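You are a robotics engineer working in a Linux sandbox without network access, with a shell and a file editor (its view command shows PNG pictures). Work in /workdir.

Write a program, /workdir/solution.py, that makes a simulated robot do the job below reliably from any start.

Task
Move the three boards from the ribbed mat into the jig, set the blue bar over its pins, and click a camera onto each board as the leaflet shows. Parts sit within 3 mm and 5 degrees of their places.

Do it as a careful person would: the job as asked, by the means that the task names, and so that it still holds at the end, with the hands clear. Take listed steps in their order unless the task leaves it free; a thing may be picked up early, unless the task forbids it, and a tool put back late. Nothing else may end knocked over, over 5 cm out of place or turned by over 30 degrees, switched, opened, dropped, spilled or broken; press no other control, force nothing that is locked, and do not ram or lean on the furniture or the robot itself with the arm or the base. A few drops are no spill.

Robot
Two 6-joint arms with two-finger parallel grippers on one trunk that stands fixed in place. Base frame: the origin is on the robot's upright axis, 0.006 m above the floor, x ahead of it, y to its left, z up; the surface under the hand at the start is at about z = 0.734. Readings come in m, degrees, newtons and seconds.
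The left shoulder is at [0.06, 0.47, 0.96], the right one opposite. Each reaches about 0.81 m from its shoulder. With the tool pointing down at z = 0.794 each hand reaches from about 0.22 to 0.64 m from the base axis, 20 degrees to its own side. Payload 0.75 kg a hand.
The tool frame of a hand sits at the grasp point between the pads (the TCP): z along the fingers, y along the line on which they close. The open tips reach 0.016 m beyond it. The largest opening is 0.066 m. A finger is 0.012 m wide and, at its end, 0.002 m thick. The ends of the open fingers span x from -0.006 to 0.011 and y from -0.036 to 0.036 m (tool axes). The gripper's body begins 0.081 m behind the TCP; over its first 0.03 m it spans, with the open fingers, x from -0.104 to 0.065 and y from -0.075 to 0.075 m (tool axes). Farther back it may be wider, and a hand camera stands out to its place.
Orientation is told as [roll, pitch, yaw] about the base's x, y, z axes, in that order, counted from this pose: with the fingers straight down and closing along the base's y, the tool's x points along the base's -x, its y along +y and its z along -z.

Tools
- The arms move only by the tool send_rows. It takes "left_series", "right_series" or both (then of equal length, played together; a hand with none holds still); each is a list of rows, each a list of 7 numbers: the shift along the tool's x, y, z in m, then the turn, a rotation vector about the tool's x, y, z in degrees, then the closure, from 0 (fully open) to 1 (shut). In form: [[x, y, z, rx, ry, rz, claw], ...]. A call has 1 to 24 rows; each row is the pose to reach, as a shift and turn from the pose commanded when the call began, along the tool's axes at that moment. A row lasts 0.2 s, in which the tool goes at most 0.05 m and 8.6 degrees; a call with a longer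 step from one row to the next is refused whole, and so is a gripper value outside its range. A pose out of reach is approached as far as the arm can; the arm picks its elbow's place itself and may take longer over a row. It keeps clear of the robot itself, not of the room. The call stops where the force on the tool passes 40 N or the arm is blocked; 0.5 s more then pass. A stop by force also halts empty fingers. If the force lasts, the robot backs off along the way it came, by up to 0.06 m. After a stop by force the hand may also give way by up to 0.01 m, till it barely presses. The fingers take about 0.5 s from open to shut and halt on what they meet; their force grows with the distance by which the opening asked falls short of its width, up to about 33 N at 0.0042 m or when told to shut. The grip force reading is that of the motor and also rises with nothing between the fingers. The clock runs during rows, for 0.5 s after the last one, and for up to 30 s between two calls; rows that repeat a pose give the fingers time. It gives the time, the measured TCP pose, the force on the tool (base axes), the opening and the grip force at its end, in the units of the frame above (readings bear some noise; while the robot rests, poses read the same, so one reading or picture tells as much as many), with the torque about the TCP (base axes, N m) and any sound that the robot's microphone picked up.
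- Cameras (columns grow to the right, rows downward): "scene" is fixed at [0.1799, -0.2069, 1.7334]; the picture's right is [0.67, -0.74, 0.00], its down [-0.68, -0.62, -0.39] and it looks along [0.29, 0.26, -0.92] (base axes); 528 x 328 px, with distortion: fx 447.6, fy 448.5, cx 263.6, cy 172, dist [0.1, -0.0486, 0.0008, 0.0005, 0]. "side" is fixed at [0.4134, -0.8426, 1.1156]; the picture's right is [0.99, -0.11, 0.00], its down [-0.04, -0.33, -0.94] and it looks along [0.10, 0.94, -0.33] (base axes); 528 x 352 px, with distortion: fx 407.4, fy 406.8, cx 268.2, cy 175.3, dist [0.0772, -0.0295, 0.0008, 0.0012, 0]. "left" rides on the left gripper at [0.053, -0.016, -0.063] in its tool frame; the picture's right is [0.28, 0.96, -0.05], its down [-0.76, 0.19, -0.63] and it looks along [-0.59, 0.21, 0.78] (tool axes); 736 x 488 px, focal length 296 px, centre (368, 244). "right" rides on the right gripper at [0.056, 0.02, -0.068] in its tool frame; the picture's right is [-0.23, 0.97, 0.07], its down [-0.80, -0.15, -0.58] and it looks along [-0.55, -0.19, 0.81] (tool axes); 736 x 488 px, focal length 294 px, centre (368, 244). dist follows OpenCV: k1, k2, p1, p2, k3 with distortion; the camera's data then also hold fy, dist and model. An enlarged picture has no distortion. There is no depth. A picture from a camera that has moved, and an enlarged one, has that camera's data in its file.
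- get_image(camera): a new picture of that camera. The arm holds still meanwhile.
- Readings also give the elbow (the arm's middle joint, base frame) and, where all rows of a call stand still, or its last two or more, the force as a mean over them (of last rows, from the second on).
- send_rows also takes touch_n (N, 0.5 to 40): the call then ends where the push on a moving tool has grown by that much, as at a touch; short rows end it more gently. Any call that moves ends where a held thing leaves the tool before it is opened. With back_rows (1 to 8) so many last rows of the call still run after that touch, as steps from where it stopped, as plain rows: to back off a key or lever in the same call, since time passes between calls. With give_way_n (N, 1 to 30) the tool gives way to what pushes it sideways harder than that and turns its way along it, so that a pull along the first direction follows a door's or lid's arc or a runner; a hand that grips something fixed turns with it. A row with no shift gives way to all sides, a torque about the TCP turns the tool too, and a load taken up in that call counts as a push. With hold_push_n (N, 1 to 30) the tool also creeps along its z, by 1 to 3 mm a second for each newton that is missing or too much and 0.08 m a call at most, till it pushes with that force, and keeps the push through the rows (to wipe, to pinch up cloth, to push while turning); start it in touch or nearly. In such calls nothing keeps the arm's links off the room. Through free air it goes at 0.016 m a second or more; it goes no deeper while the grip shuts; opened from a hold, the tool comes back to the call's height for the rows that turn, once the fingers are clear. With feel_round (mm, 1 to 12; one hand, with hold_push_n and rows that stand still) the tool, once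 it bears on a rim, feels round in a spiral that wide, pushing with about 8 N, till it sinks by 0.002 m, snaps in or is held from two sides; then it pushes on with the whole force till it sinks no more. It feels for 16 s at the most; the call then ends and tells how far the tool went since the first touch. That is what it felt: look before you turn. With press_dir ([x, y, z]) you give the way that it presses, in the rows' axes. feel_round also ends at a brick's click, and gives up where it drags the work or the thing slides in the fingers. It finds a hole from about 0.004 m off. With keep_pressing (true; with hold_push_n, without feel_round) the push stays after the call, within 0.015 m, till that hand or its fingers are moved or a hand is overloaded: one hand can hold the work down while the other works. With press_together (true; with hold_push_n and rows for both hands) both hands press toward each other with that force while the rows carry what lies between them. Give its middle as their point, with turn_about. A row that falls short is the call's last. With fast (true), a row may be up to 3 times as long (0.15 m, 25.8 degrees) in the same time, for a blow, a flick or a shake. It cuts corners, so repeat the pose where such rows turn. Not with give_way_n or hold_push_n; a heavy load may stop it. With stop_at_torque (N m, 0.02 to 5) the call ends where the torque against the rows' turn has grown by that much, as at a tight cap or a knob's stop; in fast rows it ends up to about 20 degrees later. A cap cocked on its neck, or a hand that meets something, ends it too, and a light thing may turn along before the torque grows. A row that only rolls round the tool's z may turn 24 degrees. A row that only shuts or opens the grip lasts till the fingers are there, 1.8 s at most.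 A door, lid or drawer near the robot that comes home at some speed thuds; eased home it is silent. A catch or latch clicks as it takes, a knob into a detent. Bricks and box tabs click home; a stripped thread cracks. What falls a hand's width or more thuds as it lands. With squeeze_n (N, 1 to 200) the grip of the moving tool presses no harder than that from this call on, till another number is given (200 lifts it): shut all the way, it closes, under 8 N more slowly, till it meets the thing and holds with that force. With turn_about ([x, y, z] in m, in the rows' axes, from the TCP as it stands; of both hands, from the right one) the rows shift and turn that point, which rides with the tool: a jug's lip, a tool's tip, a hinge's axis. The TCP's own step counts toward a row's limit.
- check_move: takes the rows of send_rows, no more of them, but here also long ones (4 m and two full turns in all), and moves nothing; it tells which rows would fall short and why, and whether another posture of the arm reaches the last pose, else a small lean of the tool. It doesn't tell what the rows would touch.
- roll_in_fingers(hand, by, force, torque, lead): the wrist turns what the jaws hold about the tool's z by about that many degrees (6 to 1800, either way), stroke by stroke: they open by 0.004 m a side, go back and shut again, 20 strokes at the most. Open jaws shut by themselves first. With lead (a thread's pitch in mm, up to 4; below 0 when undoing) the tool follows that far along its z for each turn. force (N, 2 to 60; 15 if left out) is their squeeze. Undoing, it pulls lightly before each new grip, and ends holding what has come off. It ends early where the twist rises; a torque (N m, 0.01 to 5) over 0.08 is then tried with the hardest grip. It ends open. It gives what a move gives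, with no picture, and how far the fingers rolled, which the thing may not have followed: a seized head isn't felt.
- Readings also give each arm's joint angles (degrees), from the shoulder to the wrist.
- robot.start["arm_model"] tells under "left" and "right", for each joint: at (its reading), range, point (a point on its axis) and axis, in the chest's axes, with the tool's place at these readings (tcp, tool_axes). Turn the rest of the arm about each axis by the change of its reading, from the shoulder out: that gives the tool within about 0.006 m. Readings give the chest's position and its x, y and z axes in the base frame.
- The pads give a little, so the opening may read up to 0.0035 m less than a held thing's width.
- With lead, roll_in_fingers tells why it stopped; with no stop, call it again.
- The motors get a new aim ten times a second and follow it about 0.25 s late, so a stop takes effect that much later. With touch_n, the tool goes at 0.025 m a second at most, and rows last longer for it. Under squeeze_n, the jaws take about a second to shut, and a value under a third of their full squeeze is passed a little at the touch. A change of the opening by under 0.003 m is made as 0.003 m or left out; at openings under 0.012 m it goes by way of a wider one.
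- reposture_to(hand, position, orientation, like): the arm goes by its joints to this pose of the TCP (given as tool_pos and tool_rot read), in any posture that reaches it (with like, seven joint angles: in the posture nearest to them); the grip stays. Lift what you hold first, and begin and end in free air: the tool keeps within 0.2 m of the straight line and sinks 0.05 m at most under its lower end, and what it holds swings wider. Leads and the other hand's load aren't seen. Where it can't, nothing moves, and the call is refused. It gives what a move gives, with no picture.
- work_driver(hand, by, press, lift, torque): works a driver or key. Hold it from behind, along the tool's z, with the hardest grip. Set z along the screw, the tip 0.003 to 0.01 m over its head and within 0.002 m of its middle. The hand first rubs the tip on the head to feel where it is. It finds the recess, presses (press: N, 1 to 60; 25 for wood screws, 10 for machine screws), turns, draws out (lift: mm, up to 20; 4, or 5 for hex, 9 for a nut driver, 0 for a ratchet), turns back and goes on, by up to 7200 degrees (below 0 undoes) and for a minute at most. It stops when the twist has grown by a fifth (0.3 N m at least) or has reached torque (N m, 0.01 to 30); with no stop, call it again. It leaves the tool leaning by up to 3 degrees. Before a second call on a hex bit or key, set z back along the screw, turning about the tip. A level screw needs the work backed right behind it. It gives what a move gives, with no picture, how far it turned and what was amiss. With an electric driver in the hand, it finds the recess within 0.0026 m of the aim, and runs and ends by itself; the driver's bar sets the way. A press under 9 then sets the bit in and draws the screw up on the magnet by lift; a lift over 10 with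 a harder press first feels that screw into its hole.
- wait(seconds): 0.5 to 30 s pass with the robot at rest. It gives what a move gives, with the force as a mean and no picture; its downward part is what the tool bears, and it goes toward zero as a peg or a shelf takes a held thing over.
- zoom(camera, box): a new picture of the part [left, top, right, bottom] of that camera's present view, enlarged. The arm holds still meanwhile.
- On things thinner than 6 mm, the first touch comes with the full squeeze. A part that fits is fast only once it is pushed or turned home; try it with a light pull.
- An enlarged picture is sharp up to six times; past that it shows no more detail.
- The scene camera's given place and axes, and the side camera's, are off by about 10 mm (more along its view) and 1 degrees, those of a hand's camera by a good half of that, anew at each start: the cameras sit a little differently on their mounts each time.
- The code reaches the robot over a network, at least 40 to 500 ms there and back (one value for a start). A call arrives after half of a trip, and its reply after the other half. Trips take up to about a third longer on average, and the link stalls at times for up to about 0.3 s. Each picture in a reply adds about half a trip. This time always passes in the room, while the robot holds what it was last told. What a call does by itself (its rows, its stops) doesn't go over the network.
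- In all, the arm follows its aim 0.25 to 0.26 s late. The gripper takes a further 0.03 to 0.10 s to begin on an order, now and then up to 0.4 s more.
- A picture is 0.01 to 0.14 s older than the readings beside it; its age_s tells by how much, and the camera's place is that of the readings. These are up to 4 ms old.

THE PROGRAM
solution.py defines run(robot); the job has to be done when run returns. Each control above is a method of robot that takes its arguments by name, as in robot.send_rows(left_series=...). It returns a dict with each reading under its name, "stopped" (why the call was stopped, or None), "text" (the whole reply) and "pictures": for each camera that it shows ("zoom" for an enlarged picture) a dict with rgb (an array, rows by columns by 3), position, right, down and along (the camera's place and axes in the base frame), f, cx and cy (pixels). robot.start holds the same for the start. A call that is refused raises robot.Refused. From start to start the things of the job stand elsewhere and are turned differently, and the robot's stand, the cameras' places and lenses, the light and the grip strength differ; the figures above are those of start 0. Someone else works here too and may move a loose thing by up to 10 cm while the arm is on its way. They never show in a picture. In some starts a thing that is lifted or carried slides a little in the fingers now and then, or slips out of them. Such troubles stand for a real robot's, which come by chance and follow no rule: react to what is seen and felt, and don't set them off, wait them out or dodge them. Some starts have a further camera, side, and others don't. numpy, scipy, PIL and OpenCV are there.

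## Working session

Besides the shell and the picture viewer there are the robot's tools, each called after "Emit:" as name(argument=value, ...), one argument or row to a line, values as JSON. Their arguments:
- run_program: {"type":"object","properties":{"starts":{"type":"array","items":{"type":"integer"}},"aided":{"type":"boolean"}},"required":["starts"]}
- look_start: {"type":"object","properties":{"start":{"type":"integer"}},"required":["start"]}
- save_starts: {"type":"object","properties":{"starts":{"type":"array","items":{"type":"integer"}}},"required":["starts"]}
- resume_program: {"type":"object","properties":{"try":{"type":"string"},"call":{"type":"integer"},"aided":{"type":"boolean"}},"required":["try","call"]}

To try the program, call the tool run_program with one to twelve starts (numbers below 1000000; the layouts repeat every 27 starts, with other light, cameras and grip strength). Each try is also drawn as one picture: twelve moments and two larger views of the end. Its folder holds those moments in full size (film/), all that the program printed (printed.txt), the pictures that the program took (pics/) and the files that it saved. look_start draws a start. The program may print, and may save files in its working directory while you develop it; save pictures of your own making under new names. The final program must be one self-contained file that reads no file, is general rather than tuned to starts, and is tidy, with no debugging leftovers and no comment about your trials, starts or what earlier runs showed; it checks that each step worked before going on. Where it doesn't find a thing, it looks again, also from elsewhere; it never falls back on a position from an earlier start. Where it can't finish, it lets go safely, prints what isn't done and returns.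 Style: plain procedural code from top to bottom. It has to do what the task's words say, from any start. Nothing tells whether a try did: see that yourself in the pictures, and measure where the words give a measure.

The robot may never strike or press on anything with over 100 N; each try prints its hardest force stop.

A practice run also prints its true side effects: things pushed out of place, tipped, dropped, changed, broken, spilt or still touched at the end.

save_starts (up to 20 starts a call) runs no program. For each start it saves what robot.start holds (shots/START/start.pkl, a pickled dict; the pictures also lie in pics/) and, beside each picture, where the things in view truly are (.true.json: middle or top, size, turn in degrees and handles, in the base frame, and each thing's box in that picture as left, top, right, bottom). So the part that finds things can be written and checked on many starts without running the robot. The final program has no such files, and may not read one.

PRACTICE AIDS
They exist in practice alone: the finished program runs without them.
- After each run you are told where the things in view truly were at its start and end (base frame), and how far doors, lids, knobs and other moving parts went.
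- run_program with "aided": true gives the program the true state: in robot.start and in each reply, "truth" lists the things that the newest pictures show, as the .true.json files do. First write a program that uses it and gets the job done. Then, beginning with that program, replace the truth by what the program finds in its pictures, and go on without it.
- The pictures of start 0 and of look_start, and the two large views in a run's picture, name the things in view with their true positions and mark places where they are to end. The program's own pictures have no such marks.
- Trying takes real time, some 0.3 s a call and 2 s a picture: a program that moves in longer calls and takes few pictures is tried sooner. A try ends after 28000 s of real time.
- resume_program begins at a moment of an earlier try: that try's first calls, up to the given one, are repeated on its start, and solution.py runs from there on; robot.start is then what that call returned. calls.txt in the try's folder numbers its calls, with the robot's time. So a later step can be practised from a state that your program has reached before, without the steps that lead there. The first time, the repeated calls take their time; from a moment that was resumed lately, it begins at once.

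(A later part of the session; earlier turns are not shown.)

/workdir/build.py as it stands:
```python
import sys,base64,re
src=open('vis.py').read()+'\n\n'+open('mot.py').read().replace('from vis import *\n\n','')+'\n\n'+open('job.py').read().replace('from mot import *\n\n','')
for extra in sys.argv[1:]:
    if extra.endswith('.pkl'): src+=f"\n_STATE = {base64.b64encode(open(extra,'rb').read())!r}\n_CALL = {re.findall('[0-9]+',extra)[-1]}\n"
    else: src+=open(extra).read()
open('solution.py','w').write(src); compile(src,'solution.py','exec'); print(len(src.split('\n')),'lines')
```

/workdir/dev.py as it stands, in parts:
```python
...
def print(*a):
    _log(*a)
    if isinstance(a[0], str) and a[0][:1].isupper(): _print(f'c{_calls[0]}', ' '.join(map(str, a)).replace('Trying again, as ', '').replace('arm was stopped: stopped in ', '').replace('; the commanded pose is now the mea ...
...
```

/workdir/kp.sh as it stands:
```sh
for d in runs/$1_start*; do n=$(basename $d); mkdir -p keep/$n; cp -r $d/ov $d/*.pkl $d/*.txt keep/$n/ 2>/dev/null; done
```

```bash
cd /workdir && sh kp.sh 141; grep -E "^plan" keep/141_start2130/log.txt; python build.py; cp solution.py solution_142.py; for f in job vis mot; do cp $f.py ${f}_142.py; done; awk 'length>120' solution.py
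```

```text
plan camera [ 584.1 -164.3  766.5] cost 6.0 right lean 15 flip ('spot', [400.0, -195.0, 735.0], -40)
plan camera [ 400.8 -194.7  732.3] cost 1.0 right lean -35 normal 
plan camera [ 409.  -163.4  733.8] cost 1.3 right lean 20 flip 
1666 lines
```

Emit:
run_program(
  starts=[2136,2137,2138,2139,2140,2141,2142,2143,2144,2145,2146,2147],
)

```text
start 2136: the program ran to its end; ended at 1287 s after 620 calls; force stops 0; side effects: none; picture: runs/142_start2136/film.png
truly, at the start (base frame, m): terminal board middle [0.49, 0.364, 0.757], turned -77.0 degrees; terminal board middle [0.506, 0.283, 0.757], turned 112.0 degrees; terminal board middle [0.564, 0.165, 0.757], turned 97.0 degrees; hold-down bar middle [0.355, -0.035, 0.746], turned 102.0 degrees; scanner camera module middle [0.481, -0.274, 0.755], turned -106.0 degrees; scanner camera module middle [0.466, -0.319, 0.755], turned -111.0 degrees; scanner camera module middle [0.533, -0.287, 0.755], turned -105.0 degrees; scanner camera module middle [0.514, -0.333, 0.755], turned 66.0 degrees; third receipt printer middle [0.469, 0.154, 0.762], turned to -12.9 degrees (shut 0.0, open 40.0); second receipt printer middle [0.417, 0.247, 0.762], turned to -12.9 degrees (shut 0.0, open 40.0); module rest middle [0.499, -0.303, 0.745], turned -108.0 degrees
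truly, at the end (base frame, m): terminal board middle [0.562, 0.058, 0.761], turned -91.0 degrees; terminal board middle [0.561, -0.035, 0.761], turned -91.0 degrees; terminal board middle [0.56, -0.126, 0.761], turned -90.0 degrees; hold-down bar middle [0.513, -0.034, 0.771], turned 89.0 degrees; scanner camera module middle [0.602, 0.05, 0.765], turned -92.0 degrees; scanner camera module middle [0.6, -0.134, 0.765], turned -91.0 degrees; scanner camera module middle [0.6, -0.043, 0.765], turned -90.0 degrees; scanner camera module middle [0.514, -0.333, 0.755], turned 66.0 degrees; module rest middle [0.499, -0.302, 0.745], turned -108.0 degrees; ribbed foam mat middle [0.551, 0.278, 0.745], turned -74.0 degrees
truly, parts that move: third receipt printer turns from 0 (shut) to 40 (open) degrees: -12.9 at the start, -85 to 0.2 on the way, -0 at the end; second receipt printer turns from 0 (shut) to 40 (open) degrees: -12.9 at the start, -85 to 4.7 on the way, -0 at the end; first receipt printer turns from 0 (shut) to 40 (open) degrees: -0 at the start, -85 to 0.1 on the way, -0 at the end
Trying again, as the right arm was stopped: stopped in row 10 (right hand): the held thing left the tool; the commanded pose is now the measured one
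Trying again, as the right arm was stopped: stopped in row 8 (right hand): the held thing left the tool; the commanded pose is now the measured one
Done.

start 2137: the program ran to its end; ended at 1188 s after 501 calls; force stops 0; side effects: none; picture: runs/142_start2137/film.png
truly, at the start (base frame, m): terminal board middle [0.461, 0.449, 0.763], turned 119.0 degrees; terminal board middle [0.493, 0.359, 0.763], turned 114.0 degrees; terminal board middle [0.524, 0.255, 0.763], turned -44.0 degrees; hold-down bar middle [0.333, 0.098, 0.752], turned -89.0 degrees; scanner camera module middle [0.543, -0.205, 0.761], turned 42.0 degrees; scanner camera module middle [0.529, -0.25, 0.761], turned -111.0 degrees; scanner camera module middle [0.596, -0.218, 0.761], turned -117.0 degrees; scanner camera module middle [0.578, -0.262, 0.761], turned 63.0 degrees; second receipt printer middle [0.405, 0.322, 0.768], turned to -12.9 degrees (shut 0.0, open 40.0); first receipt printer middle [0.376, 0.404, 0.768], turned to -12.9 degrees (shut 0.0, open 40.0); module rest middle [0.562, -0.233, 0.751], turned -108.0 degrees; ribbed foam mat middle [0.525, 0.365, 0.75], turned -78.0 degrees; third receipt printer middle [0.589, 0.323, 0.775], turned to 0.0 degrees (shut 0.0, open 40.0)
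truly, at the end (base frame, m): terminal board middle [0.546, 0.016, 0.767], turned -84.0 degrees; terminal board middle [0.556, -0.076, 0.767], turned -84.0 degrees; terminal board middle [0.536, 0.106, 0.767], turned -84.0 degrees; hold-down bar middle [0.498, 0.01, 0.777], turned -84.0 degrees; scanner camera module middle [0.596, -0.079, 0.771], turned -84.0 degrees; scanner camera module middle [0.576, 0.103, 0.771], turned -84.0 degrees; scanner camera module middle [0.587, 0.013, 0.771], turned -82.0 degrees; scanner camera module middle [0.578, -0.262, 0.761], turned 63.0 degrees; ribbed foam mat middle [0.525, 0.366, 0.75], turned -78.0 degrees; module rest middle [0.562, -0.233, 0.751], turned -108.0 degrees
truly, parts that move: second receipt printer turns from 0 (shut) to 40 (open) degrees: -12.9 at the start, -85 to -0 on the way, -0 at the end; first receipt printer turns from 0 (shut) to 40 (open) degrees: -12.9 at the start, -85 to 0.3 on the way, -0 at the end; third receipt printer turns from 0 (shut) to 40 (open) degrees: 0 at the start, -85 to 0.6 on the way, -0 at the end
Done.

start 2138: the program ran to its end; ended at 1011 s after 486 calls; force stops 0; side effects: none; picture: runs/142_start2138/film.png
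truly, at the start (base frame, m): terminal board middle [0.403, 0.427, 0.755], turned 129.0 degrees; terminal board middle [0.457, 0.343, 0.755], turned 120.0 degrees; terminal board middle [0.516, 0.266, 0.755], turned 123.0 degrees; hold-down bar middle [0.399, -0.064, 0.744], turned -86.0 degrees; scanner camera module middle [0.483, -0.265, 0.753], turned -54.0 degrees; scanner camera module middle [0.512, -0.303, 0.753], turned 140.0 degrees; scanner camera module middle [0.516, -0.231, 0.753], turned 145.0 degrees; scanner camera module middle [0.551, -0.267, 0.753], turned 124.0 degrees; third receipt printer middle [0.436, 0.215, 0.764], turned to -6.1 degrees (shut 0.0, open 40.0); second receipt printer middle [0.373, 0.295, 0.76], turned to -12.9 degrees (shut 0.0, open 40.0); first receipt printer middle [0.328, 0.367, 0.76], turned to -12.9 degrees (shut 0.0, open 40.0); ribbed foam mat middle [0.481, 0.38, 0.742], turned -49.0 degrees; module rest middle [0.516, -0.268, 0.743], turned -47.0 degrees
truly, at the end (base frame, m): terminal board middle [0.518, 0.117, 0.759], turned -85.0 degrees; terminal board middle [0.526, 0.025, 0.759], turned -85.0 degrees; terminal board middle [0.534, -0.066, 0.759], turned -86.0 degrees; hold-down bar middle [0.478, 0.021, 0.769], turned -85.0 degrees; scanner camera module middle [0.574, -0.07, 0.763], turned -86.0 degrees; scanner camera module middle [0.558, 0.114, 0.763], turned -85.0 degrees; scanner camera module middle [0.566, 0.021, 0.763], turned -86.0 degrees; scanner camera module middle [0.551, -0.267, 0.753], turned 124.0 degrees; ribbed foam mat middle [0.481, 0.38, 0.742], turned -49.0 degrees; module rest middle [0.516, -0.268, 0.743], turned -47.0 degrees
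truly, parts that move: third receipt printer turns from 0 (shut) to 40 (open) degrees: -6.1 at the start, -85 to 2.4 on the way, -0 at the end; second receipt printer turns from 0 (shut) to 40 (open) degrees: -12.9 at the start, -85 to -0 on the way, -0 at the end; first receipt printer turns from 0 (shut) to 40 (open) degrees: -12.9 at the start, -85 to 0.1 on the way, -0 at the end
Trying again, as the right arm was stopped: stopped in row 19 (right hand): the held thing left the tool; the commanded pose is now the measured one
Done.

start 2139: the program ran to its end; ended at 1057 s after 491 calls; force stops 0; side effects: none; picture: runs/142_start2139/film.png
truly, at the start (base frame, m): terminal board middle [0.508, 0.247, 0.761], turned 86.0 degrees; terminal board middle [0.494, 0.163, 0.761], turned -91.0 degrees; terminal board middle [0.475, 0.069, 0.761], turned 80.0 degrees; hold-down bar middle [0.433, -0.313, 0.749], turned 140.0 degrees; scanner camera module middle [0.597, -0.426, 0.758], turned -111.0 degrees; scanner camera module middle [0.578, -0.473, 0.758], turned -110.0 degrees; scanner camera module middle [0.639, -0.44, 0.758], turned 77.0 degrees; scanner camera module middle [0.623, -0.488, 0.758], turned 40.0 degrees; third receipt printer middle [0.381, 0.088, 0.765], turned to -12.9 degrees (shut 0.0, open 40.0); module rest middle [0.61, -0.456, 0.748], turned -107.0 degrees; first receipt printer middle [0.412, 0.254, 0.765], turned to -12.9 degrees (shut 0.0, open 40.0); ribbed foam mat middle [0.527, 0.141, 0.748], turned -99.0 degrees; second receipt printer middle [0.588, 0.162, 0.772], turned to 1.9 degrees (shut 0.0, open 40.0)
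truly, at the end (base frame, m): terminal board middle [0.608, -0.31, 0.765], turned -82.0 degrees; terminal board middle [0.594, -0.219, 0.765], turned -82.0 degrees; terminal board middle [0.581, -0.128, 0.765], turned -81.0 degrees; hold-down bar middle [0.547, -0.226, 0.774], turned 99.0 degrees; scanner camera module middle [0.635, -0.221, 0.769], turned -82.0 degrees; scanner camera module middle [0.622, -0.13, 0.769], turned -81.0 degrees; scanner camera module middle [0.639, -0.44, 0.758], turned 77.0 degrees; scanner camera module middle [0.649, -0.312, 0.769], turned -82.0 degrees; module rest middle [0.61, -0.456, 0.748], turned -107.0 degrees
truly, parts that move: third receipt printer turns from 0 (shut) to 40 (open) degrees: -12.9 at the start, -85 to 6.8 on the way, -0 at the end; first receipt printer turns from 0 (shut) to 40 (open) degrees: -12.9 at the start, -85 to 3.3 on the way, -0 at the end; second receipt printer turns from 0 (shut) to 40 (open) degrees: 1.9 at the start, -85 to 3.4 on the way, -0 at the end
Trying again, as the right arm was stopped: stopped in row 9 (right hand): the held thing left the tool; the commanded pose is now the measured one
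Done.

start 2140: the program ran to its end; ended at 938 s after 460 calls; force stops 0; side effects: none; picture: runs/142_start2140/film.png
truly, at the start (base frame, m): terminal board middle [0.425, 0.294, 0.756], turned 75.0 degrees; terminal board middle [0.429, 0.2, 0.756], turned 91.0 degrees; terminal board middle [0.425, 0.1, 0.756], turned 95.0 degrees; hold-down bar middle [0.389, -0.327, 0.745], turned -84.0 degrees; scanner camera module middle [0.518, -0.379, 0.754], turned -87.0 degrees; scanner camera module middle [0.522, -0.427, 0.754], turned -111.0 degrees; scanner camera module middle [0.567, -0.376, 0.754], turned 91.0 degrees; scanner camera module middle [0.571, -0.424, 0.754], turned 85.0 degrees; third receipt printer middle [0.33, 0.092, 0.761], turned to -12.9 degrees (shut 0.0, open 40.0); second receipt printer middle [0.333, 0.2, 0.761], turned to -12.9 degrees (shut 0.0, open 40.0); ribbed foam mat middle [0.46, 0.187, 0.744], turned -99.0 degrees; first receipt printer middle [0.333, 0.32, 0.761], turned to -12.9 degrees (shut 0.0, open 40.0); module rest middle [0.545, -0.4, 0.744], turned -89.0 degrees
truly, at the end (base frame, m): terminal board middle [0.524, -0.235, 0.76], turned -94.0 degrees; terminal board middle [0.53, -0.144, 0.76], turned -94.0 degrees; terminal board middle [0.536, -0.051, 0.76], turned -94.0 degrees; hold-down bar middle [0.482, -0.139, 0.77], turned -94.0 degrees; scanner camera module middle [0.569, -0.154, 0.764], turned -94.0 degrees; scanner camera module middle [0.575, -0.062, 0.764], turned -94.0 degrees; scanner camera module middle [0.563, -0.245, 0.764], turned -94.0 degrees; scanner camera module middle [0.571, -0.424, 0.754], turned 85.0 degrees; module rest middle [0.545, -0.4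, 0.744], turned -89.0 degrees; ribbed foam mat middle [0.461, 0.187, 0.744], turned -99.0 degrees
truly, parts that move: third receipt printer turns from 0 (shut) to 40 (open) degrees: -12.9 at the start, -85 to 0.3 on the way, -0 at the end; second receipt printer turns from 0 (shut) to 40 (open) degrees: -12.9 at the start, -85 to 0.2 on the way, -0 at the end; first receipt printer turns from 0 (shut) to 40 (open) degrees: -12.9 at the start, -85 to 0.1 on the way, -0 at the end
Trying again, as the board was not seen where it was expected
Done.

start 2141: the program ran to its end; ended at 963 s after 450 calls; force stops 0; side effects: none; picture: runs/142_start2141/film.png
truly, at the start (base frame, m): terminal board middle [0.383, 0.241, 0.757], turned 82.0 degrees; terminal board middle [0.39, 0.158, 0.757], turned 90.0 degrees; terminal board middle [0.372, 0.079, 0.757], turned -91.0 degrees; hold-down bar middle [0.372, -0.268, 0.745], turned -55.0 degrees; scanner camera module middle [0.558, -0.425, 0.754], turned -81.0 degrees; scanner camera module middle [0.566, -0.476, 0.754], turned -66.0 degrees; scanner camera module middle [0.607, -0.419, 0.754], turned -80.0 degrees; scanner camera module middle [0.617, -0.465, 0.754], turned -97.0 degrees; third receipt printer middle [0.466, 0.076, 0.769], turned to 0.0 degrees (shut 0.0, open 40.0); second receipt printer middle [0.294, 0.159, 0.761], turned to -12.9 degrees (shut 0.0, open 40.0); ribbed foam mat middle [0.411, 0.152, 0.744], turned -97.0 degrees; first receipt printer middle [0.288, 0.255, 0.761], turned to -12.9 degrees (shut 0.0, open 40.0); module rest middle [0.585, -0.445, 0.744], turned -81.0 degrees
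truly, at the end (base frame, m): terminal board middle [0.547, -0.177, 0.761], turned -86.0 degrees; terminal board middle [0.553, -0.27, 0.761], turned -86.0 degrees; terminal board middle [0.541, -0.086, 0.761], turned -86.0 degrees; hold-down bar middle [0.499, -0.18, 0.77], turned -86.0 degrees; scanner camera module middle [0.558, -0.425, 0.754], turned -81.0 degrees; scanner camera module middle [0.587, -0.182, 0.765], turned -87.0 degrees; scanner camera module middle [0.593, -0.274, 0.765], turned -86.0 degrees; scanner camera module middle [0.581, -0.091, 0.765], turned -87.0 degrees; module rest middle [0.585, -0.445, 0.744], turned -81.0 degrees; ribbed foam mat middle [0.411, 0.152, 0.744], turned -97.0 degrees
truly, parts that move: third receipt printer turns from 0 (shut) to 40 (open) degrees: 0 at the start, -85 to 0.1 on the way, -0 at the end; second receipt printer turns from 0 (shut) to 40 (open) degrees: -12.9 at the start, -85 to 2.8 on the way, -0 at the end; first receipt printer turns from 0 (shut) to 40 (open) degrees: -12.9 at the start, -85 to 10.8 on the way, -0 at the end
Done.

start 2142: the program ran to its end; ended at 889 s after 436 calls; force stops 0; side effects: none; picture: runs/142_start2142/film.png
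truly, at the start (base frame, m): terminal board middle [0.566, 0.341, 0.76], turned 71.0 degrees; terminal board middle [0.558, 0.234, 0.76], turned 69.0 degrees; terminal board middle [0.519, 0.149, 0.76], turned 83.0 degrees; hold-down bar middle [0.358, -0.275, 0.749], turned -11.0 degrees; scanner camera module middle [0.388, -0.391, 0.758], turned -44.0 degrees; scanner camera module middle [0.415, -0.424, 0.758], turned 140.0 degrees; scanner camera module middle [0.425, -0.355, 0.758], turned -45.0 degrees; scanner camera module middle [0.457, -0.387, 0.758], turned 131.0 degrees; third receipt printer middle [0.424, 0.162, 0.765], turned to -12.9 degrees (shut 0.0, open 40.0); second receipt printer middle [0.469, 0.27, 0.765], turned to -12.8 degrees (shut 0.0, open 40.0); ribbed foam mat middle [0.585, 0.22, 0.748], turned -100.0 degrees; first receipt printer middle [0.476, 0.372, 0.765], turned to -12.8 degrees (shut 0.0, open 40.0); module rest middle [0.422, -0.389, 0.748], turned -46.0 degrees
truly, at the end (base frame, m): terminal board middle [0.52, -0.133, 0.764], turned -101.0 degrees; terminal board middle [0.503, -0.223, 0.764], turned -101.0 degrees; terminal board middle [0.538, -0.042, 0.764], turned -101.0 degrees; hold-down bar middle [0.474, -0.123, 0.774], turned 79.0 degrees; scanner camera module middle [0.388, -0.391, 0.758], turned -44.0 degrees; scanner camera module middle [0.575, -0.057, 0.768], turned -99.0 degrees; scanner camera module middle [0.54, -0.238, 0.768], turned -101.0 degrees; scanner camera module middle [0.558, -0.148, 0.768], turned -101.0 degrees; module rest middle [0.422, -0.389, 0.748], turned -46.0 degrees; carton of sim holders middle [0.703, -0.515, 0.878], turned -87.0 degrees; carton of aerial films middle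 [0.702, -0.511, 0.823], turned -82.0 degrees; second receipt printer middle [0.595, -0.243, 0.776], turned to -0.0 degrees (shut 0.0, open 40.0); carton of coin cells middle [0.701, -0.507, 0.768], turned -77.0 degrees
truly, parts that move: third receipt printer turns from 0 (shut) to 40 (open) degrees: -12.9 at the start, -85 to 0.9 on the way, -0 at the end; second receipt printer turns from 0 (shut) to 40 (open) degrees: -12.8 at the start, -85 to 0.7 on the way, -0 at the end; first receipt printer turns from 0 (shut) to 40 (open) degrees: -12.8 at the start, -85 to 0.7 on the way, -0 at the end
Done.

start 2143: the program ran to its end; ended at 1109 s after 494 calls; force stops 0; side effects: none; picture: runs/142_start2143/film.png
truly, at the start (base frame, m): terminal board middle [0.471, 0.2, 0.758], turned 89.0 degrees; terminal board middle [0.457, 0.1, 0.758], turned 87.0 degrees; terminal board middle [0.474, -0.005, 0.758], turned 106.0 degrees; hold-down bar middle [0.243, -0.226, 0.747], turned -107.0 degrees; scanner camera module middle [0.499, -0.463, 0.755], turned -61.0 degrees; scanner camera module middle [0.519, -0.505, 0.755], turned -63.0 degrees; scanner camera module middle [0.546, -0.438, 0.755], turned 112.0 degrees; scanner camera module middle [0.562, -0.485, 0.755], turned 118.0 degrees; third receipt printer middle [0.382, -0.03, 0.762], turned to -12.9 degrees (shut 0.0, open 40.0); second receipt printer middle [0.361, 0.106, 0.762], turned to -12.9 degrees (shut 0.0, open 40.0); first receipt printer middle [0.375, 0.203, 0.762], turned to -12.9 degrees (shut 0.0, open 40.0); ribbed foam mat middle [0.501, 0.104, 0.745], turned -86.0 degrees; module rest middle [0.532, -0.472, 0.746], turned -65.0 degrees
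truly, at the end (base frame, m): terminal board middle [0.507, -0.319, 0.762], turned -102.0 degrees; terminal board middle [0.525, -0.229, 0.762], turned -101.0 degrees; terminal board middle [0.543, -0.138, 0.762], turned -101.0 degrees; hold-down bar middle [0.478, -0.22, 0.772], turned -101.0 degrees; scanner camera module middle [0.545, -0.334, 0.766], turned -101.0 degrees; scanner camera module middle [0.562, -0.244, 0.766], turned -102.0 degrees; scanner camera module middle [0.581, -0.153, 0.766], turned -101.0 degrees; scanner camera module middle [0.562, -0.485, 0.755], turned 118.0 degrees; module rest middle [0.532, -0.472, 0.746], turned -65.0 degrees; first receipt printer middle [0.6, -0.337, 0.774], turned to -0.0 degrees (shut 0.0, open 40.0)
truly, parts that move: third receipt printer turns from 0 (shut) to 40 (open) degrees: -12.9 at the start, -85 to -0 on the way, -0 at the end; second receipt printer turns from 0 (shut) to 40 (open) degrees: -12.9 at the start, -85 to 0.8 on the way, -0 at the end; first receipt printer turns from 0 (shut) to 40 (open) degrees: -12.9 at the start, -85 to 0.4 on the way, -0 at the end
Trying again, as the board was not seen where it was expected
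Done.

start 2144: the program ran to its end; ended at 1349 s after 570 calls; force stops 0; side effects: none; picture: runs/142_start2144/film.png
truly, at the start (base frame, m): terminal board middle [0.495, 0.341, 0.766], turned 73.0 degrees; terminal board middle [0.471, 0.247, 0.766], turned 100.0 degrees; terminal board middle [0.466, 0.154, 0.766], turned -87.0 degrees; hold-down bar middle [0.342, -0.108, 0.755], turned 53.0 degrees; scanner camera module middle [0.429, -0.277, 0.764], turned -118.0 degrees; scanner camera module middle [0.422, -0.324, 0.764], turned -114.0 degrees; scanner camera module middle [0.483, -0.285, 0.764], turned -98.0 degrees; scanner camera module middle [0.476, -0.334, 0.764], turned -108.0 degrees; second receipt printer middle [0.376, 0.232, 0.77], turned to -12.9 degrees (shut 0.0, open 40.0); module rest middle [0.453, -0.305, 0.754], turned -95.0 degrees; third receipt printer middle [0.561, 0.158, 0.778], turned to -0.0 degrees (shut 0.0, open 40.0); ribbed foam mat middle [0.503, 0.242, 0.753], turned -99.0 degrees; first receipt printer middle [0.403, 0.37, 0.77], turned to -12.9 degrees (shut 0.0, open 40.0); camera leaflet middle [0.785, -0.089, 0.879], turned -97.0 degrees
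truly, at the end (base frame, m): terminal board middle [0.533, 0.033, 0.77], turned -94.0 degrees; terminal board middle [0.527, -0.06, 0.77], turned -94.0 degrees; terminal board middle [0.521, -0.15, 0.77], turned -94.0 degrees; hold-down bar middle [0.479, -0.055, 0.78], turned -94.0 degrees; scanner camera module middle [0.572, 0.023, 0.774], turned -96.0 degrees; scanner camera module middle [0.422, -0.324, 0.764], turned -114.0 degrees; scanner camera module middle [0.566, -0.07, 0.774], turned -94.0 degrees; scanner camera module middle [0.56, -0.161, 0.774], turned -96.0 degrees; module rest middle [0.453, -0.305, 0.754], turned -95.0 degrees; ribbed foam mat middle [0.503, 0.242, 0.753], turned -99.0 degrees
truly, parts that move: second receipt printer turns from 0 (shut) to 40 (open) degrees: -12.9 at the start, -85 to 4.8 on the way, -0 at the end; third receipt printer turns from 0 (shut) to 40 (open) degrees: -0 at the start, -85 to 0.4 on the way, -0 at the end; first receipt printer turns from 0 (shut) to 40 (open) degrees: -12.9 at the start, -85 to 0.3 on the way, -0 at the end
Trying again, as the camera is not seen on its seat
Done.

start 2145: the program ran to its end; ended at 1183 s after 586 calls; force stops 0; side effects: none; picture: runs/142_start2145/film.png
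truly, at the start (base frame, m): terminal board middle [0.528, 0.283, 0.763], turned 75.0 degrees; terminal board middle [0.546, 0.175, 0.763], turned 81.0 degrees; terminal board middle [0.539, 0.096, 0.763], turned 82.0 degrees; hold-down bar middle [0.347, 0.104, 0.752], turned 75.0 degrees; scanner camera module middle [0.522, -0.377, 0.761], turned -120.0 degrees; scanner camera module middle [0.496, -0.42, 0.761], turned -110.0 degrees; scanner camera module middle [0.57, -0.408, 0.761], turned -134.0 degrees; scanner camera module middle [0.544, -0.446, 0.761], turned -118.0 degrees; third receipt printer middle [0.444, 0.11, 0.768], turned to -12.9 degrees (shut 0.0, open 40.0); second receipt printer middle [0.451, 0.191, 0.768], turned to -12.9 degrees (shut 0.0, open 40.0); ribbed foam mat middle [0.568, 0.179, 0.751], turned -84.0 degrees; first receipt printer middle [0.435, 0.309, 0.768], turned to -12.9 degrees (shut 0.0, open 40.0); module rest middle [0.534, -0.411, 0.751], turned -124.0 degrees
truly, at the end (base frame, m): terminal board middle [0.519, -0.062, 0.767], turned -98.0 degrees; terminal board middle [0.506, -0.153, 0.767], turned -98.0 degrees; terminal board middle [0.495, -0.243, 0.767], turned -98.0 degrees; hold-down bar middle [0.459, -0.146, 0.777], turned 82.0 degrees; scanner camera module middle [0.533, -0.256, 0.772], turned -96.0 degrees; scanner camera module middle [0.544, -0.166, 0.772], turned -98.0 degrees; scanner camera module middle [0.57, -0.408, 0.761], turned -134.0 degrees; scanner camera module middle [0.557, -0.074, 0.772], turned -98.0 degrees; module rest middle [0.534, -0.411, 0.751], turned -124.0 degrees; third receipt printer middle [0.588, -0.258, 0.78], turned to -0.0 degrees (shut 0.0, open 40.0);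 carton of sim holders middle [0.728, -0.539, 0.881], turned -109.0 degrees; carton of aerial films middle [0.728, -0.535, 0.826], turned -104.0 degrees
truly, parts that move: third receipt printer turns from 0 (shut) to 40 (open) degrees: -12.9 at the start, -85 to 0.7 on the way, -0 at the end; second receipt printer turns from 0 (shut) to 40 (open) degrees: -12.9 at the start, -85 to 0.6 on the way, -0 at the end; first receipt printer turns from 0 (shut) to 40 (open) degrees: -12.9 at the start, -85 to 0.5 on the way, -0 at the end
Trying again, as the camera is not seen on its seat
Done.

start 2146: the program ran to its end; ended at 1276 s after 664 calls; force stops 0; side effects: none; picture: runs/142_start2146/film.png
truly, at the start (base frame, m): terminal board middle [0.431, 0.408, 0.754], turned 102.0 degrees; terminal board middle [0.494, 0.324, 0.754], turned 93.0 degrees; terminal board middle [0.504, 0.249, 0.754], turned -85.0 degrees; hold-down bar middle [0.329, -0.07, 0.743], turned -32.0 degrees; scanner camera module middle [0.44, -0.258, 0.752], turned -63.0 degrees; scanner camera module middle [0.435, -0.302, 0.752], turned 96.0 degrees; scanner camera module middle [0.491, -0.265, 0.752], turned -99.0 degrees; scanner camera module middle [0.482, -0.311, 0.752], turned -110.0 degrees; second receipt printer middle [0.398, 0.321, 0.759], turned to -12.9 degrees (shut 0.0, open 40.0); module rest middle [0.46, -0.284, 0.742], turned -99.0 degrees; first receipt printer middle [0.337, 0.388, 0.759], turned to -12.9 degrees (shut 0.0, open 40.0); third receipt printer middle [0.598, 0.257, 0.767], turned to 0.0 degrees (shut 0.0, open 40.0); ribbed foam mat middle [0.505, 0.347, 0.742], turned -72.0 degrees
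truly, at the end (base frame, m): terminal board middle [0.554, -0.095, 0.758], turned -88.0 degrees; terminal board middle [0.551, -0.003, 0.758], turned -88.0 degrees; terminal board middle [0.549, 0.09, 0.758], turned -88.0 degrees; hold-down bar middle [0.503, -0.003, 0.768], turned -88.0 degrees; scanner camera module middle [0.44, -0.258, 0.752], turned -63.0 degrees; scanner camera module middle [0.594, -0.101, 0.762], turned -89.0 degrees; scanner camera module middle [0.591, -0.009, 0.762], turned -87.0 degrees; scanner camera module middle [0.589, 0.083, 0.762], turned -89.0 degrees; ribbed foam mat middle [0.506, 0.347, 0.742], turned -72.0 degrees; module rest middle [0.46, -0.284, 0.742], turned -99.0 degrees
truly, parts that move: second receipt printer turns from 0 (shut) to 40 (open) degrees: -12.9 at the start, -85 to -0 on the way, -0 at the end; first receipt printer turns from 0 (shut) to 40 (open) degrees: -12.9 at the start, -85 to 0.5 on the way, -0 at the end; third receipt printer turns from 0 (shut) to 40 (open) degrees: 0 at the start, -85 to 0.2 on the way, -0 at the end
Trying again, as the camera is not seen on its seat
Trying again, as the camera is not seen on its seat
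Trying again, as the camera is not seen on its seat
Done.

start 2147: the program ran to its end; ended at 1082 s after 528 calls; force stops 0; side effects: none; picture: runs/142_start2147/film.png
truly, at the start (base frame, m): terminal board middle [0.518, 0.286, 0.756], turned 64.0 degrees; terminal board middle [0.489, 0.171, 0.756], turned 72.0 degrees; terminal board middle [0.432, 0.088, 0.756], turned 80.0 degrees; hold-down bar middle [0.352, -0.24, 0.745], turned 71.0 degrees; scanner camera module middle [0.478, -0.401, 0.754], turned -95.0 degrees; scanner camera module middle [0.482, -0.45, 0.754], turned -87.0 degrees; scanner camera module middle [0.525, -0.4, 0.754], turned -72.0 degrees; scanner camera module middle [0.536, -0.443, 0.754], turned -83.0 degrees; third receipt printer middle [0.337, 0.105, 0.761], turned to -12.8 degrees (shut 0.0, open 40.0); second receipt printer middle [0.398, 0.201, 0.761], turned to -12.9 degrees (shut 0.0, open 40.0); ribbed foam mat middle [0.513, 0.169, 0.744], turned -111.0 degrees; first receipt printer middle [0.433, 0.329, 0.761], turned to -12.9 degrees (shut 0.0, open 40.0); module rest middle [0.505, -0.422, 0.744], turned -84.0 degrees
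truly, at the end (base frame, m): terminal board middle [0.543, -0.081, 0.76], turned -96.0 degrees; terminal board middle [0.535, -0.172, 0.76], turned -95.0 degrees; terminal board middle [0.526, -0.264, 0.76], turned -96.0 degrees; hold-down bar middle [0.488, -0.167, 0.77], turned -95.0 degrees; scanner camera module middle [0.582, -0.092, 0.764], turned -96.0 degrees; scanner camera module middle [0.482, -0.45, 0.754], turned -86.0 degrees; scanner camera module middle [0.574, -0.183, 0.764], turned -95.0 degrees; scanner camera module middle [0.565, -0.275, 0.764], turned -96.0 degrees; module rest middle [0.505, -0.421, 0.744], turned -84.0 degrees; third receipt printer middle [0.62, -0.271, 0.773], turned to -0.0 degrees (shut 0.0, open 40.0)
truly, parts that move: third receipt printer turns from 0 (shut) to 40 (open) degrees: -12.8 at the start, -85 to 6.9 on the way, -0 at the end; second receipt printer turns from 0 (shut) to 40 (open) degrees: -12.9 at the start, -85 to 0.1 on the way, -0 at the end; first receipt printer turns from 0 (shut) to 40 (open) degrees: -12.9 at the start, -85 to 0.6 on the way, -0 at the end
Trying again, as the bar was not seen where it was expected
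Trying again, as the right arm was stopped: stopped in row 3 (right hand): the held thing left the tool; the commanded pose is now the measured one
Done.
```

```bash
cd /workdir && sh kp.sh 142; python - <<'E'
import numpy as np
D={2136:([(562,58,761,-91),(561,-35,761,-91),(560,-126,761,-90)],(513,-34,771,89),[(602,50,765,-92),(600,-43,765,-90),(600,-134,765,-91)]),
2137:([(536,106,767,-84),(546,16,767,-84),(556,-76,767,-84)],(498,10,777,-84),[(576,103,771,-84),(587,13,771,-82),(596,-79,771,-84)]),
2138:([(518,117,759,-85),(526,25,759,-85),(534,-66,759,-86)],(478,21,769,-85),[(558,114,763,-85),(566,21,763,-86),(574,-70,763,-86)]),
2139:([(581,-128,765,-81),(594,-219,765,-82),(608,-310,765,-82)],(547,-226,774,99),[(622,-130,769,-81),(635,-221,769,-82),(649,-312,769,-82)]),
2140:([(536,-51,760,-94),(530,-144,760,-94),(524,-235,760,-94)],(482,-139,770,-94),[(575,-62,764,-94),(569,-154,764,-94),(563,-245,764,-94)]),
2141:([(541,-86,761,-86),(547,-177,761,-86),(553,-270,761,-86)],(499,-180,770,-86),[(581,-91,765,-87),(587,-182,765,-87),(593,-274,765,-86)]),
2142:([(538,-42,764,-101),(520,-133,764,-101),(503,-223,764,-101)],(474,-123,774,79),[(575,-57,768,-99),(558,-148,768,-101),(540,-238,768,-101)]),
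2143:([(543,-138,762,-101),(525,-229,762,-101),(507,-319,762,-102)],(478,-220,772,-101),[(581,-153,766,-101),(562,-244,766,-102),(545,-334,766,-101)]),
2144:([(533,33,770,-94),(527,-60,770,-94),(521,-150,770,-94)],(479,-55,780,-94),[(572,23,774,-96),(566,-70,774,-94),(560,-161,774,-96)]),
2145:([(519,-62,767,-98),(506,-153,767,-98),(495,-243,767,-98)],(459,-146,777,82),[(557,-74,772,-98),(544,-166,772,-98),(533,-256,772,-96)]),
2146:([(549,90,758,-88),(551,-3,758,-88),(554,-95,758,-88)],(503,-3,768,-88),[(589,83,762,-89),(591,-9,762,-87),(594,-101,762,-89)]),
2147:([(543,-81,760,-96),(535,-172,760,-95),(526,-264,760,-96)],(488,-167,770,-95),[(582,-92,764,-96),(574,-183,764,-95),(565,-275,764,-96)])}
def loc(p,o,yaw):
    a=np.radians(yaw+90); d=np.subtract(p[:2],o[:2]); return np.array([d@(np.cos(a),np.sin(a)),d@(-np.sin(a),np.cos(a))])
for s,(B,bar,C) in D.items():
    y=np.mean([b[3] for b in B])
    print(s,'boards vs bar %.1f'%max(np.linalg.norm(loc(b,bar,y)-(48,k)) for b,k in zip(B,(92,0,-92))),'bar z',bar[2]-B[1][2],
      'cams %.1f'%max(np.linalg.norm(loc(c,b,b[3])-(40,-7.5)) for b,c in zip(B,C)),'yaw',max(abs(c[3]-b[3]) for b,c in zip(B,C)),'z',{c[2]-b[2] for b,c in zip(B,C)})
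E
cmp solution.py solution_142.py && cmp solution.py runs/142_start2147/solution.py && echo final-is-tested; grep -n -i -E "open\(|pickle|truth|debug|sleep|import |start [0-9]|earlier run" solution.py
```

```text
2136 boards vs bar 0.6 bar z 10 cams 0.9 yaw 1 z {4}
2137 boards vs bar 1.0 bar z 10 cams 0.6 yaw 2 z {4}
2138 boards vs bar 1.0 bar z 10 cams 1.1 yaw 1 z {4}
2139 boards vs bar 0.5 bar z 9 cams 0.9 yaw 0 z {4}
2140 boards vs bar 1.7 bar z 10 cams 0.8 yaw 0 z {4}
2141 boards vs bar 1.6 bar z 9 cams 0.8 yaw 1 z {4}
2142 boards vs bar 1.4 bar z 10 cams 0.8 yaw 2 z {4}
2143 boards vs bar 1.2 bar z 10 cams 0.8 yaw 1 z {4}
2144 boards vs bar 1.7 bar z 10 cams 0.8 yaw 2 z {4}
2145 boards vs bar 1.5 bar z 10 cams 1.1 yaw 2 z {5}
2146 boards vs bar 1.7 bar z 10 cams 0.9 yaw 1 z {4}
2147 boards vs bar 2.0 bar z 10 cams 0.6 yaw 0 z {4}
final-is-tested
8:from itertools import product
10:import cv2
11:import numpy as np
12:from numpy.linalg import inv, norm
13:from scipy.spatial.transform import Rotation
```

View /workdir/runs/142_start2136/film.png

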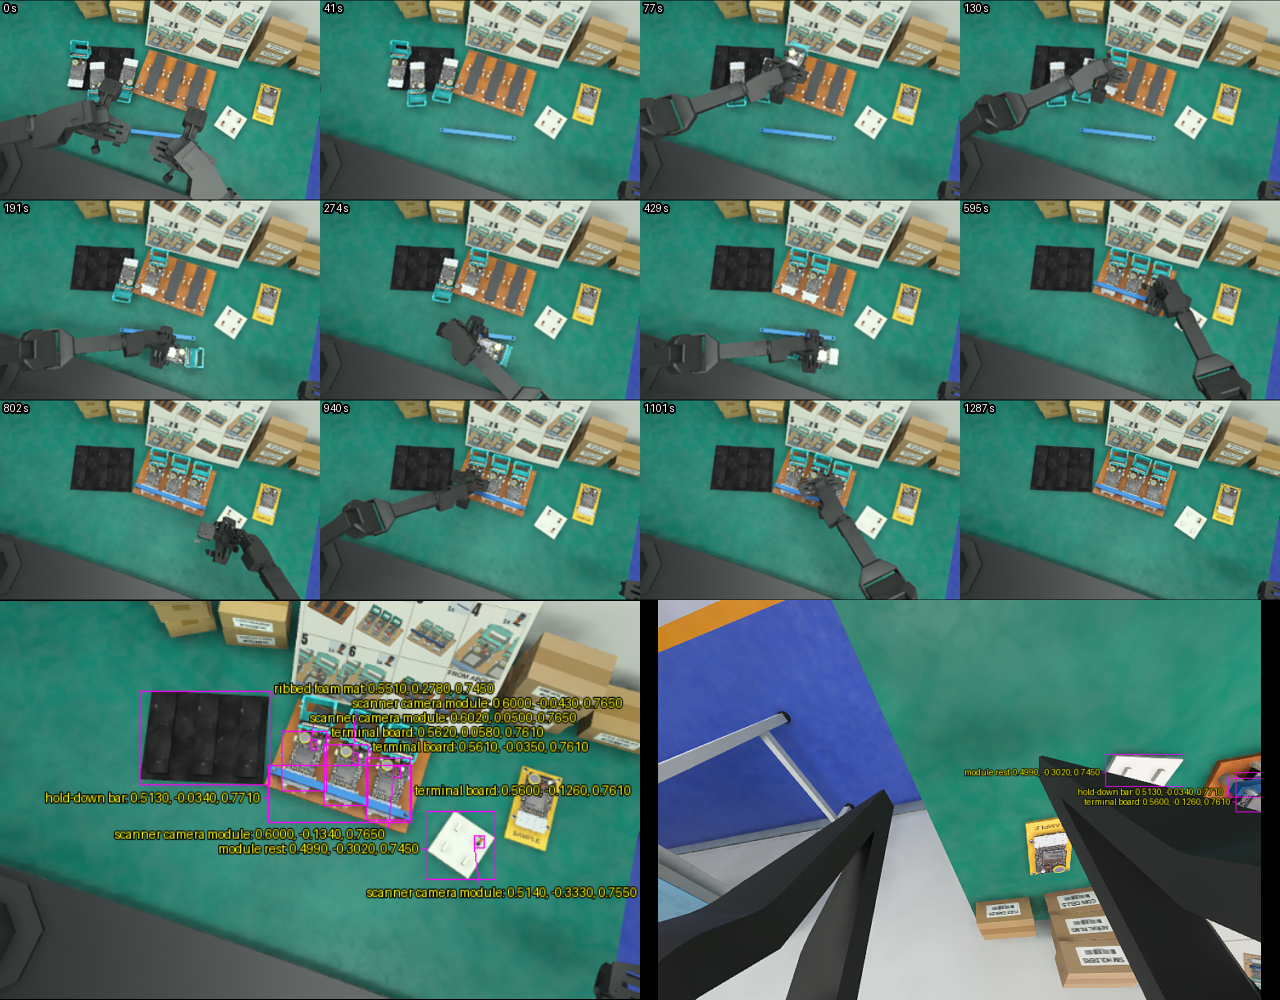

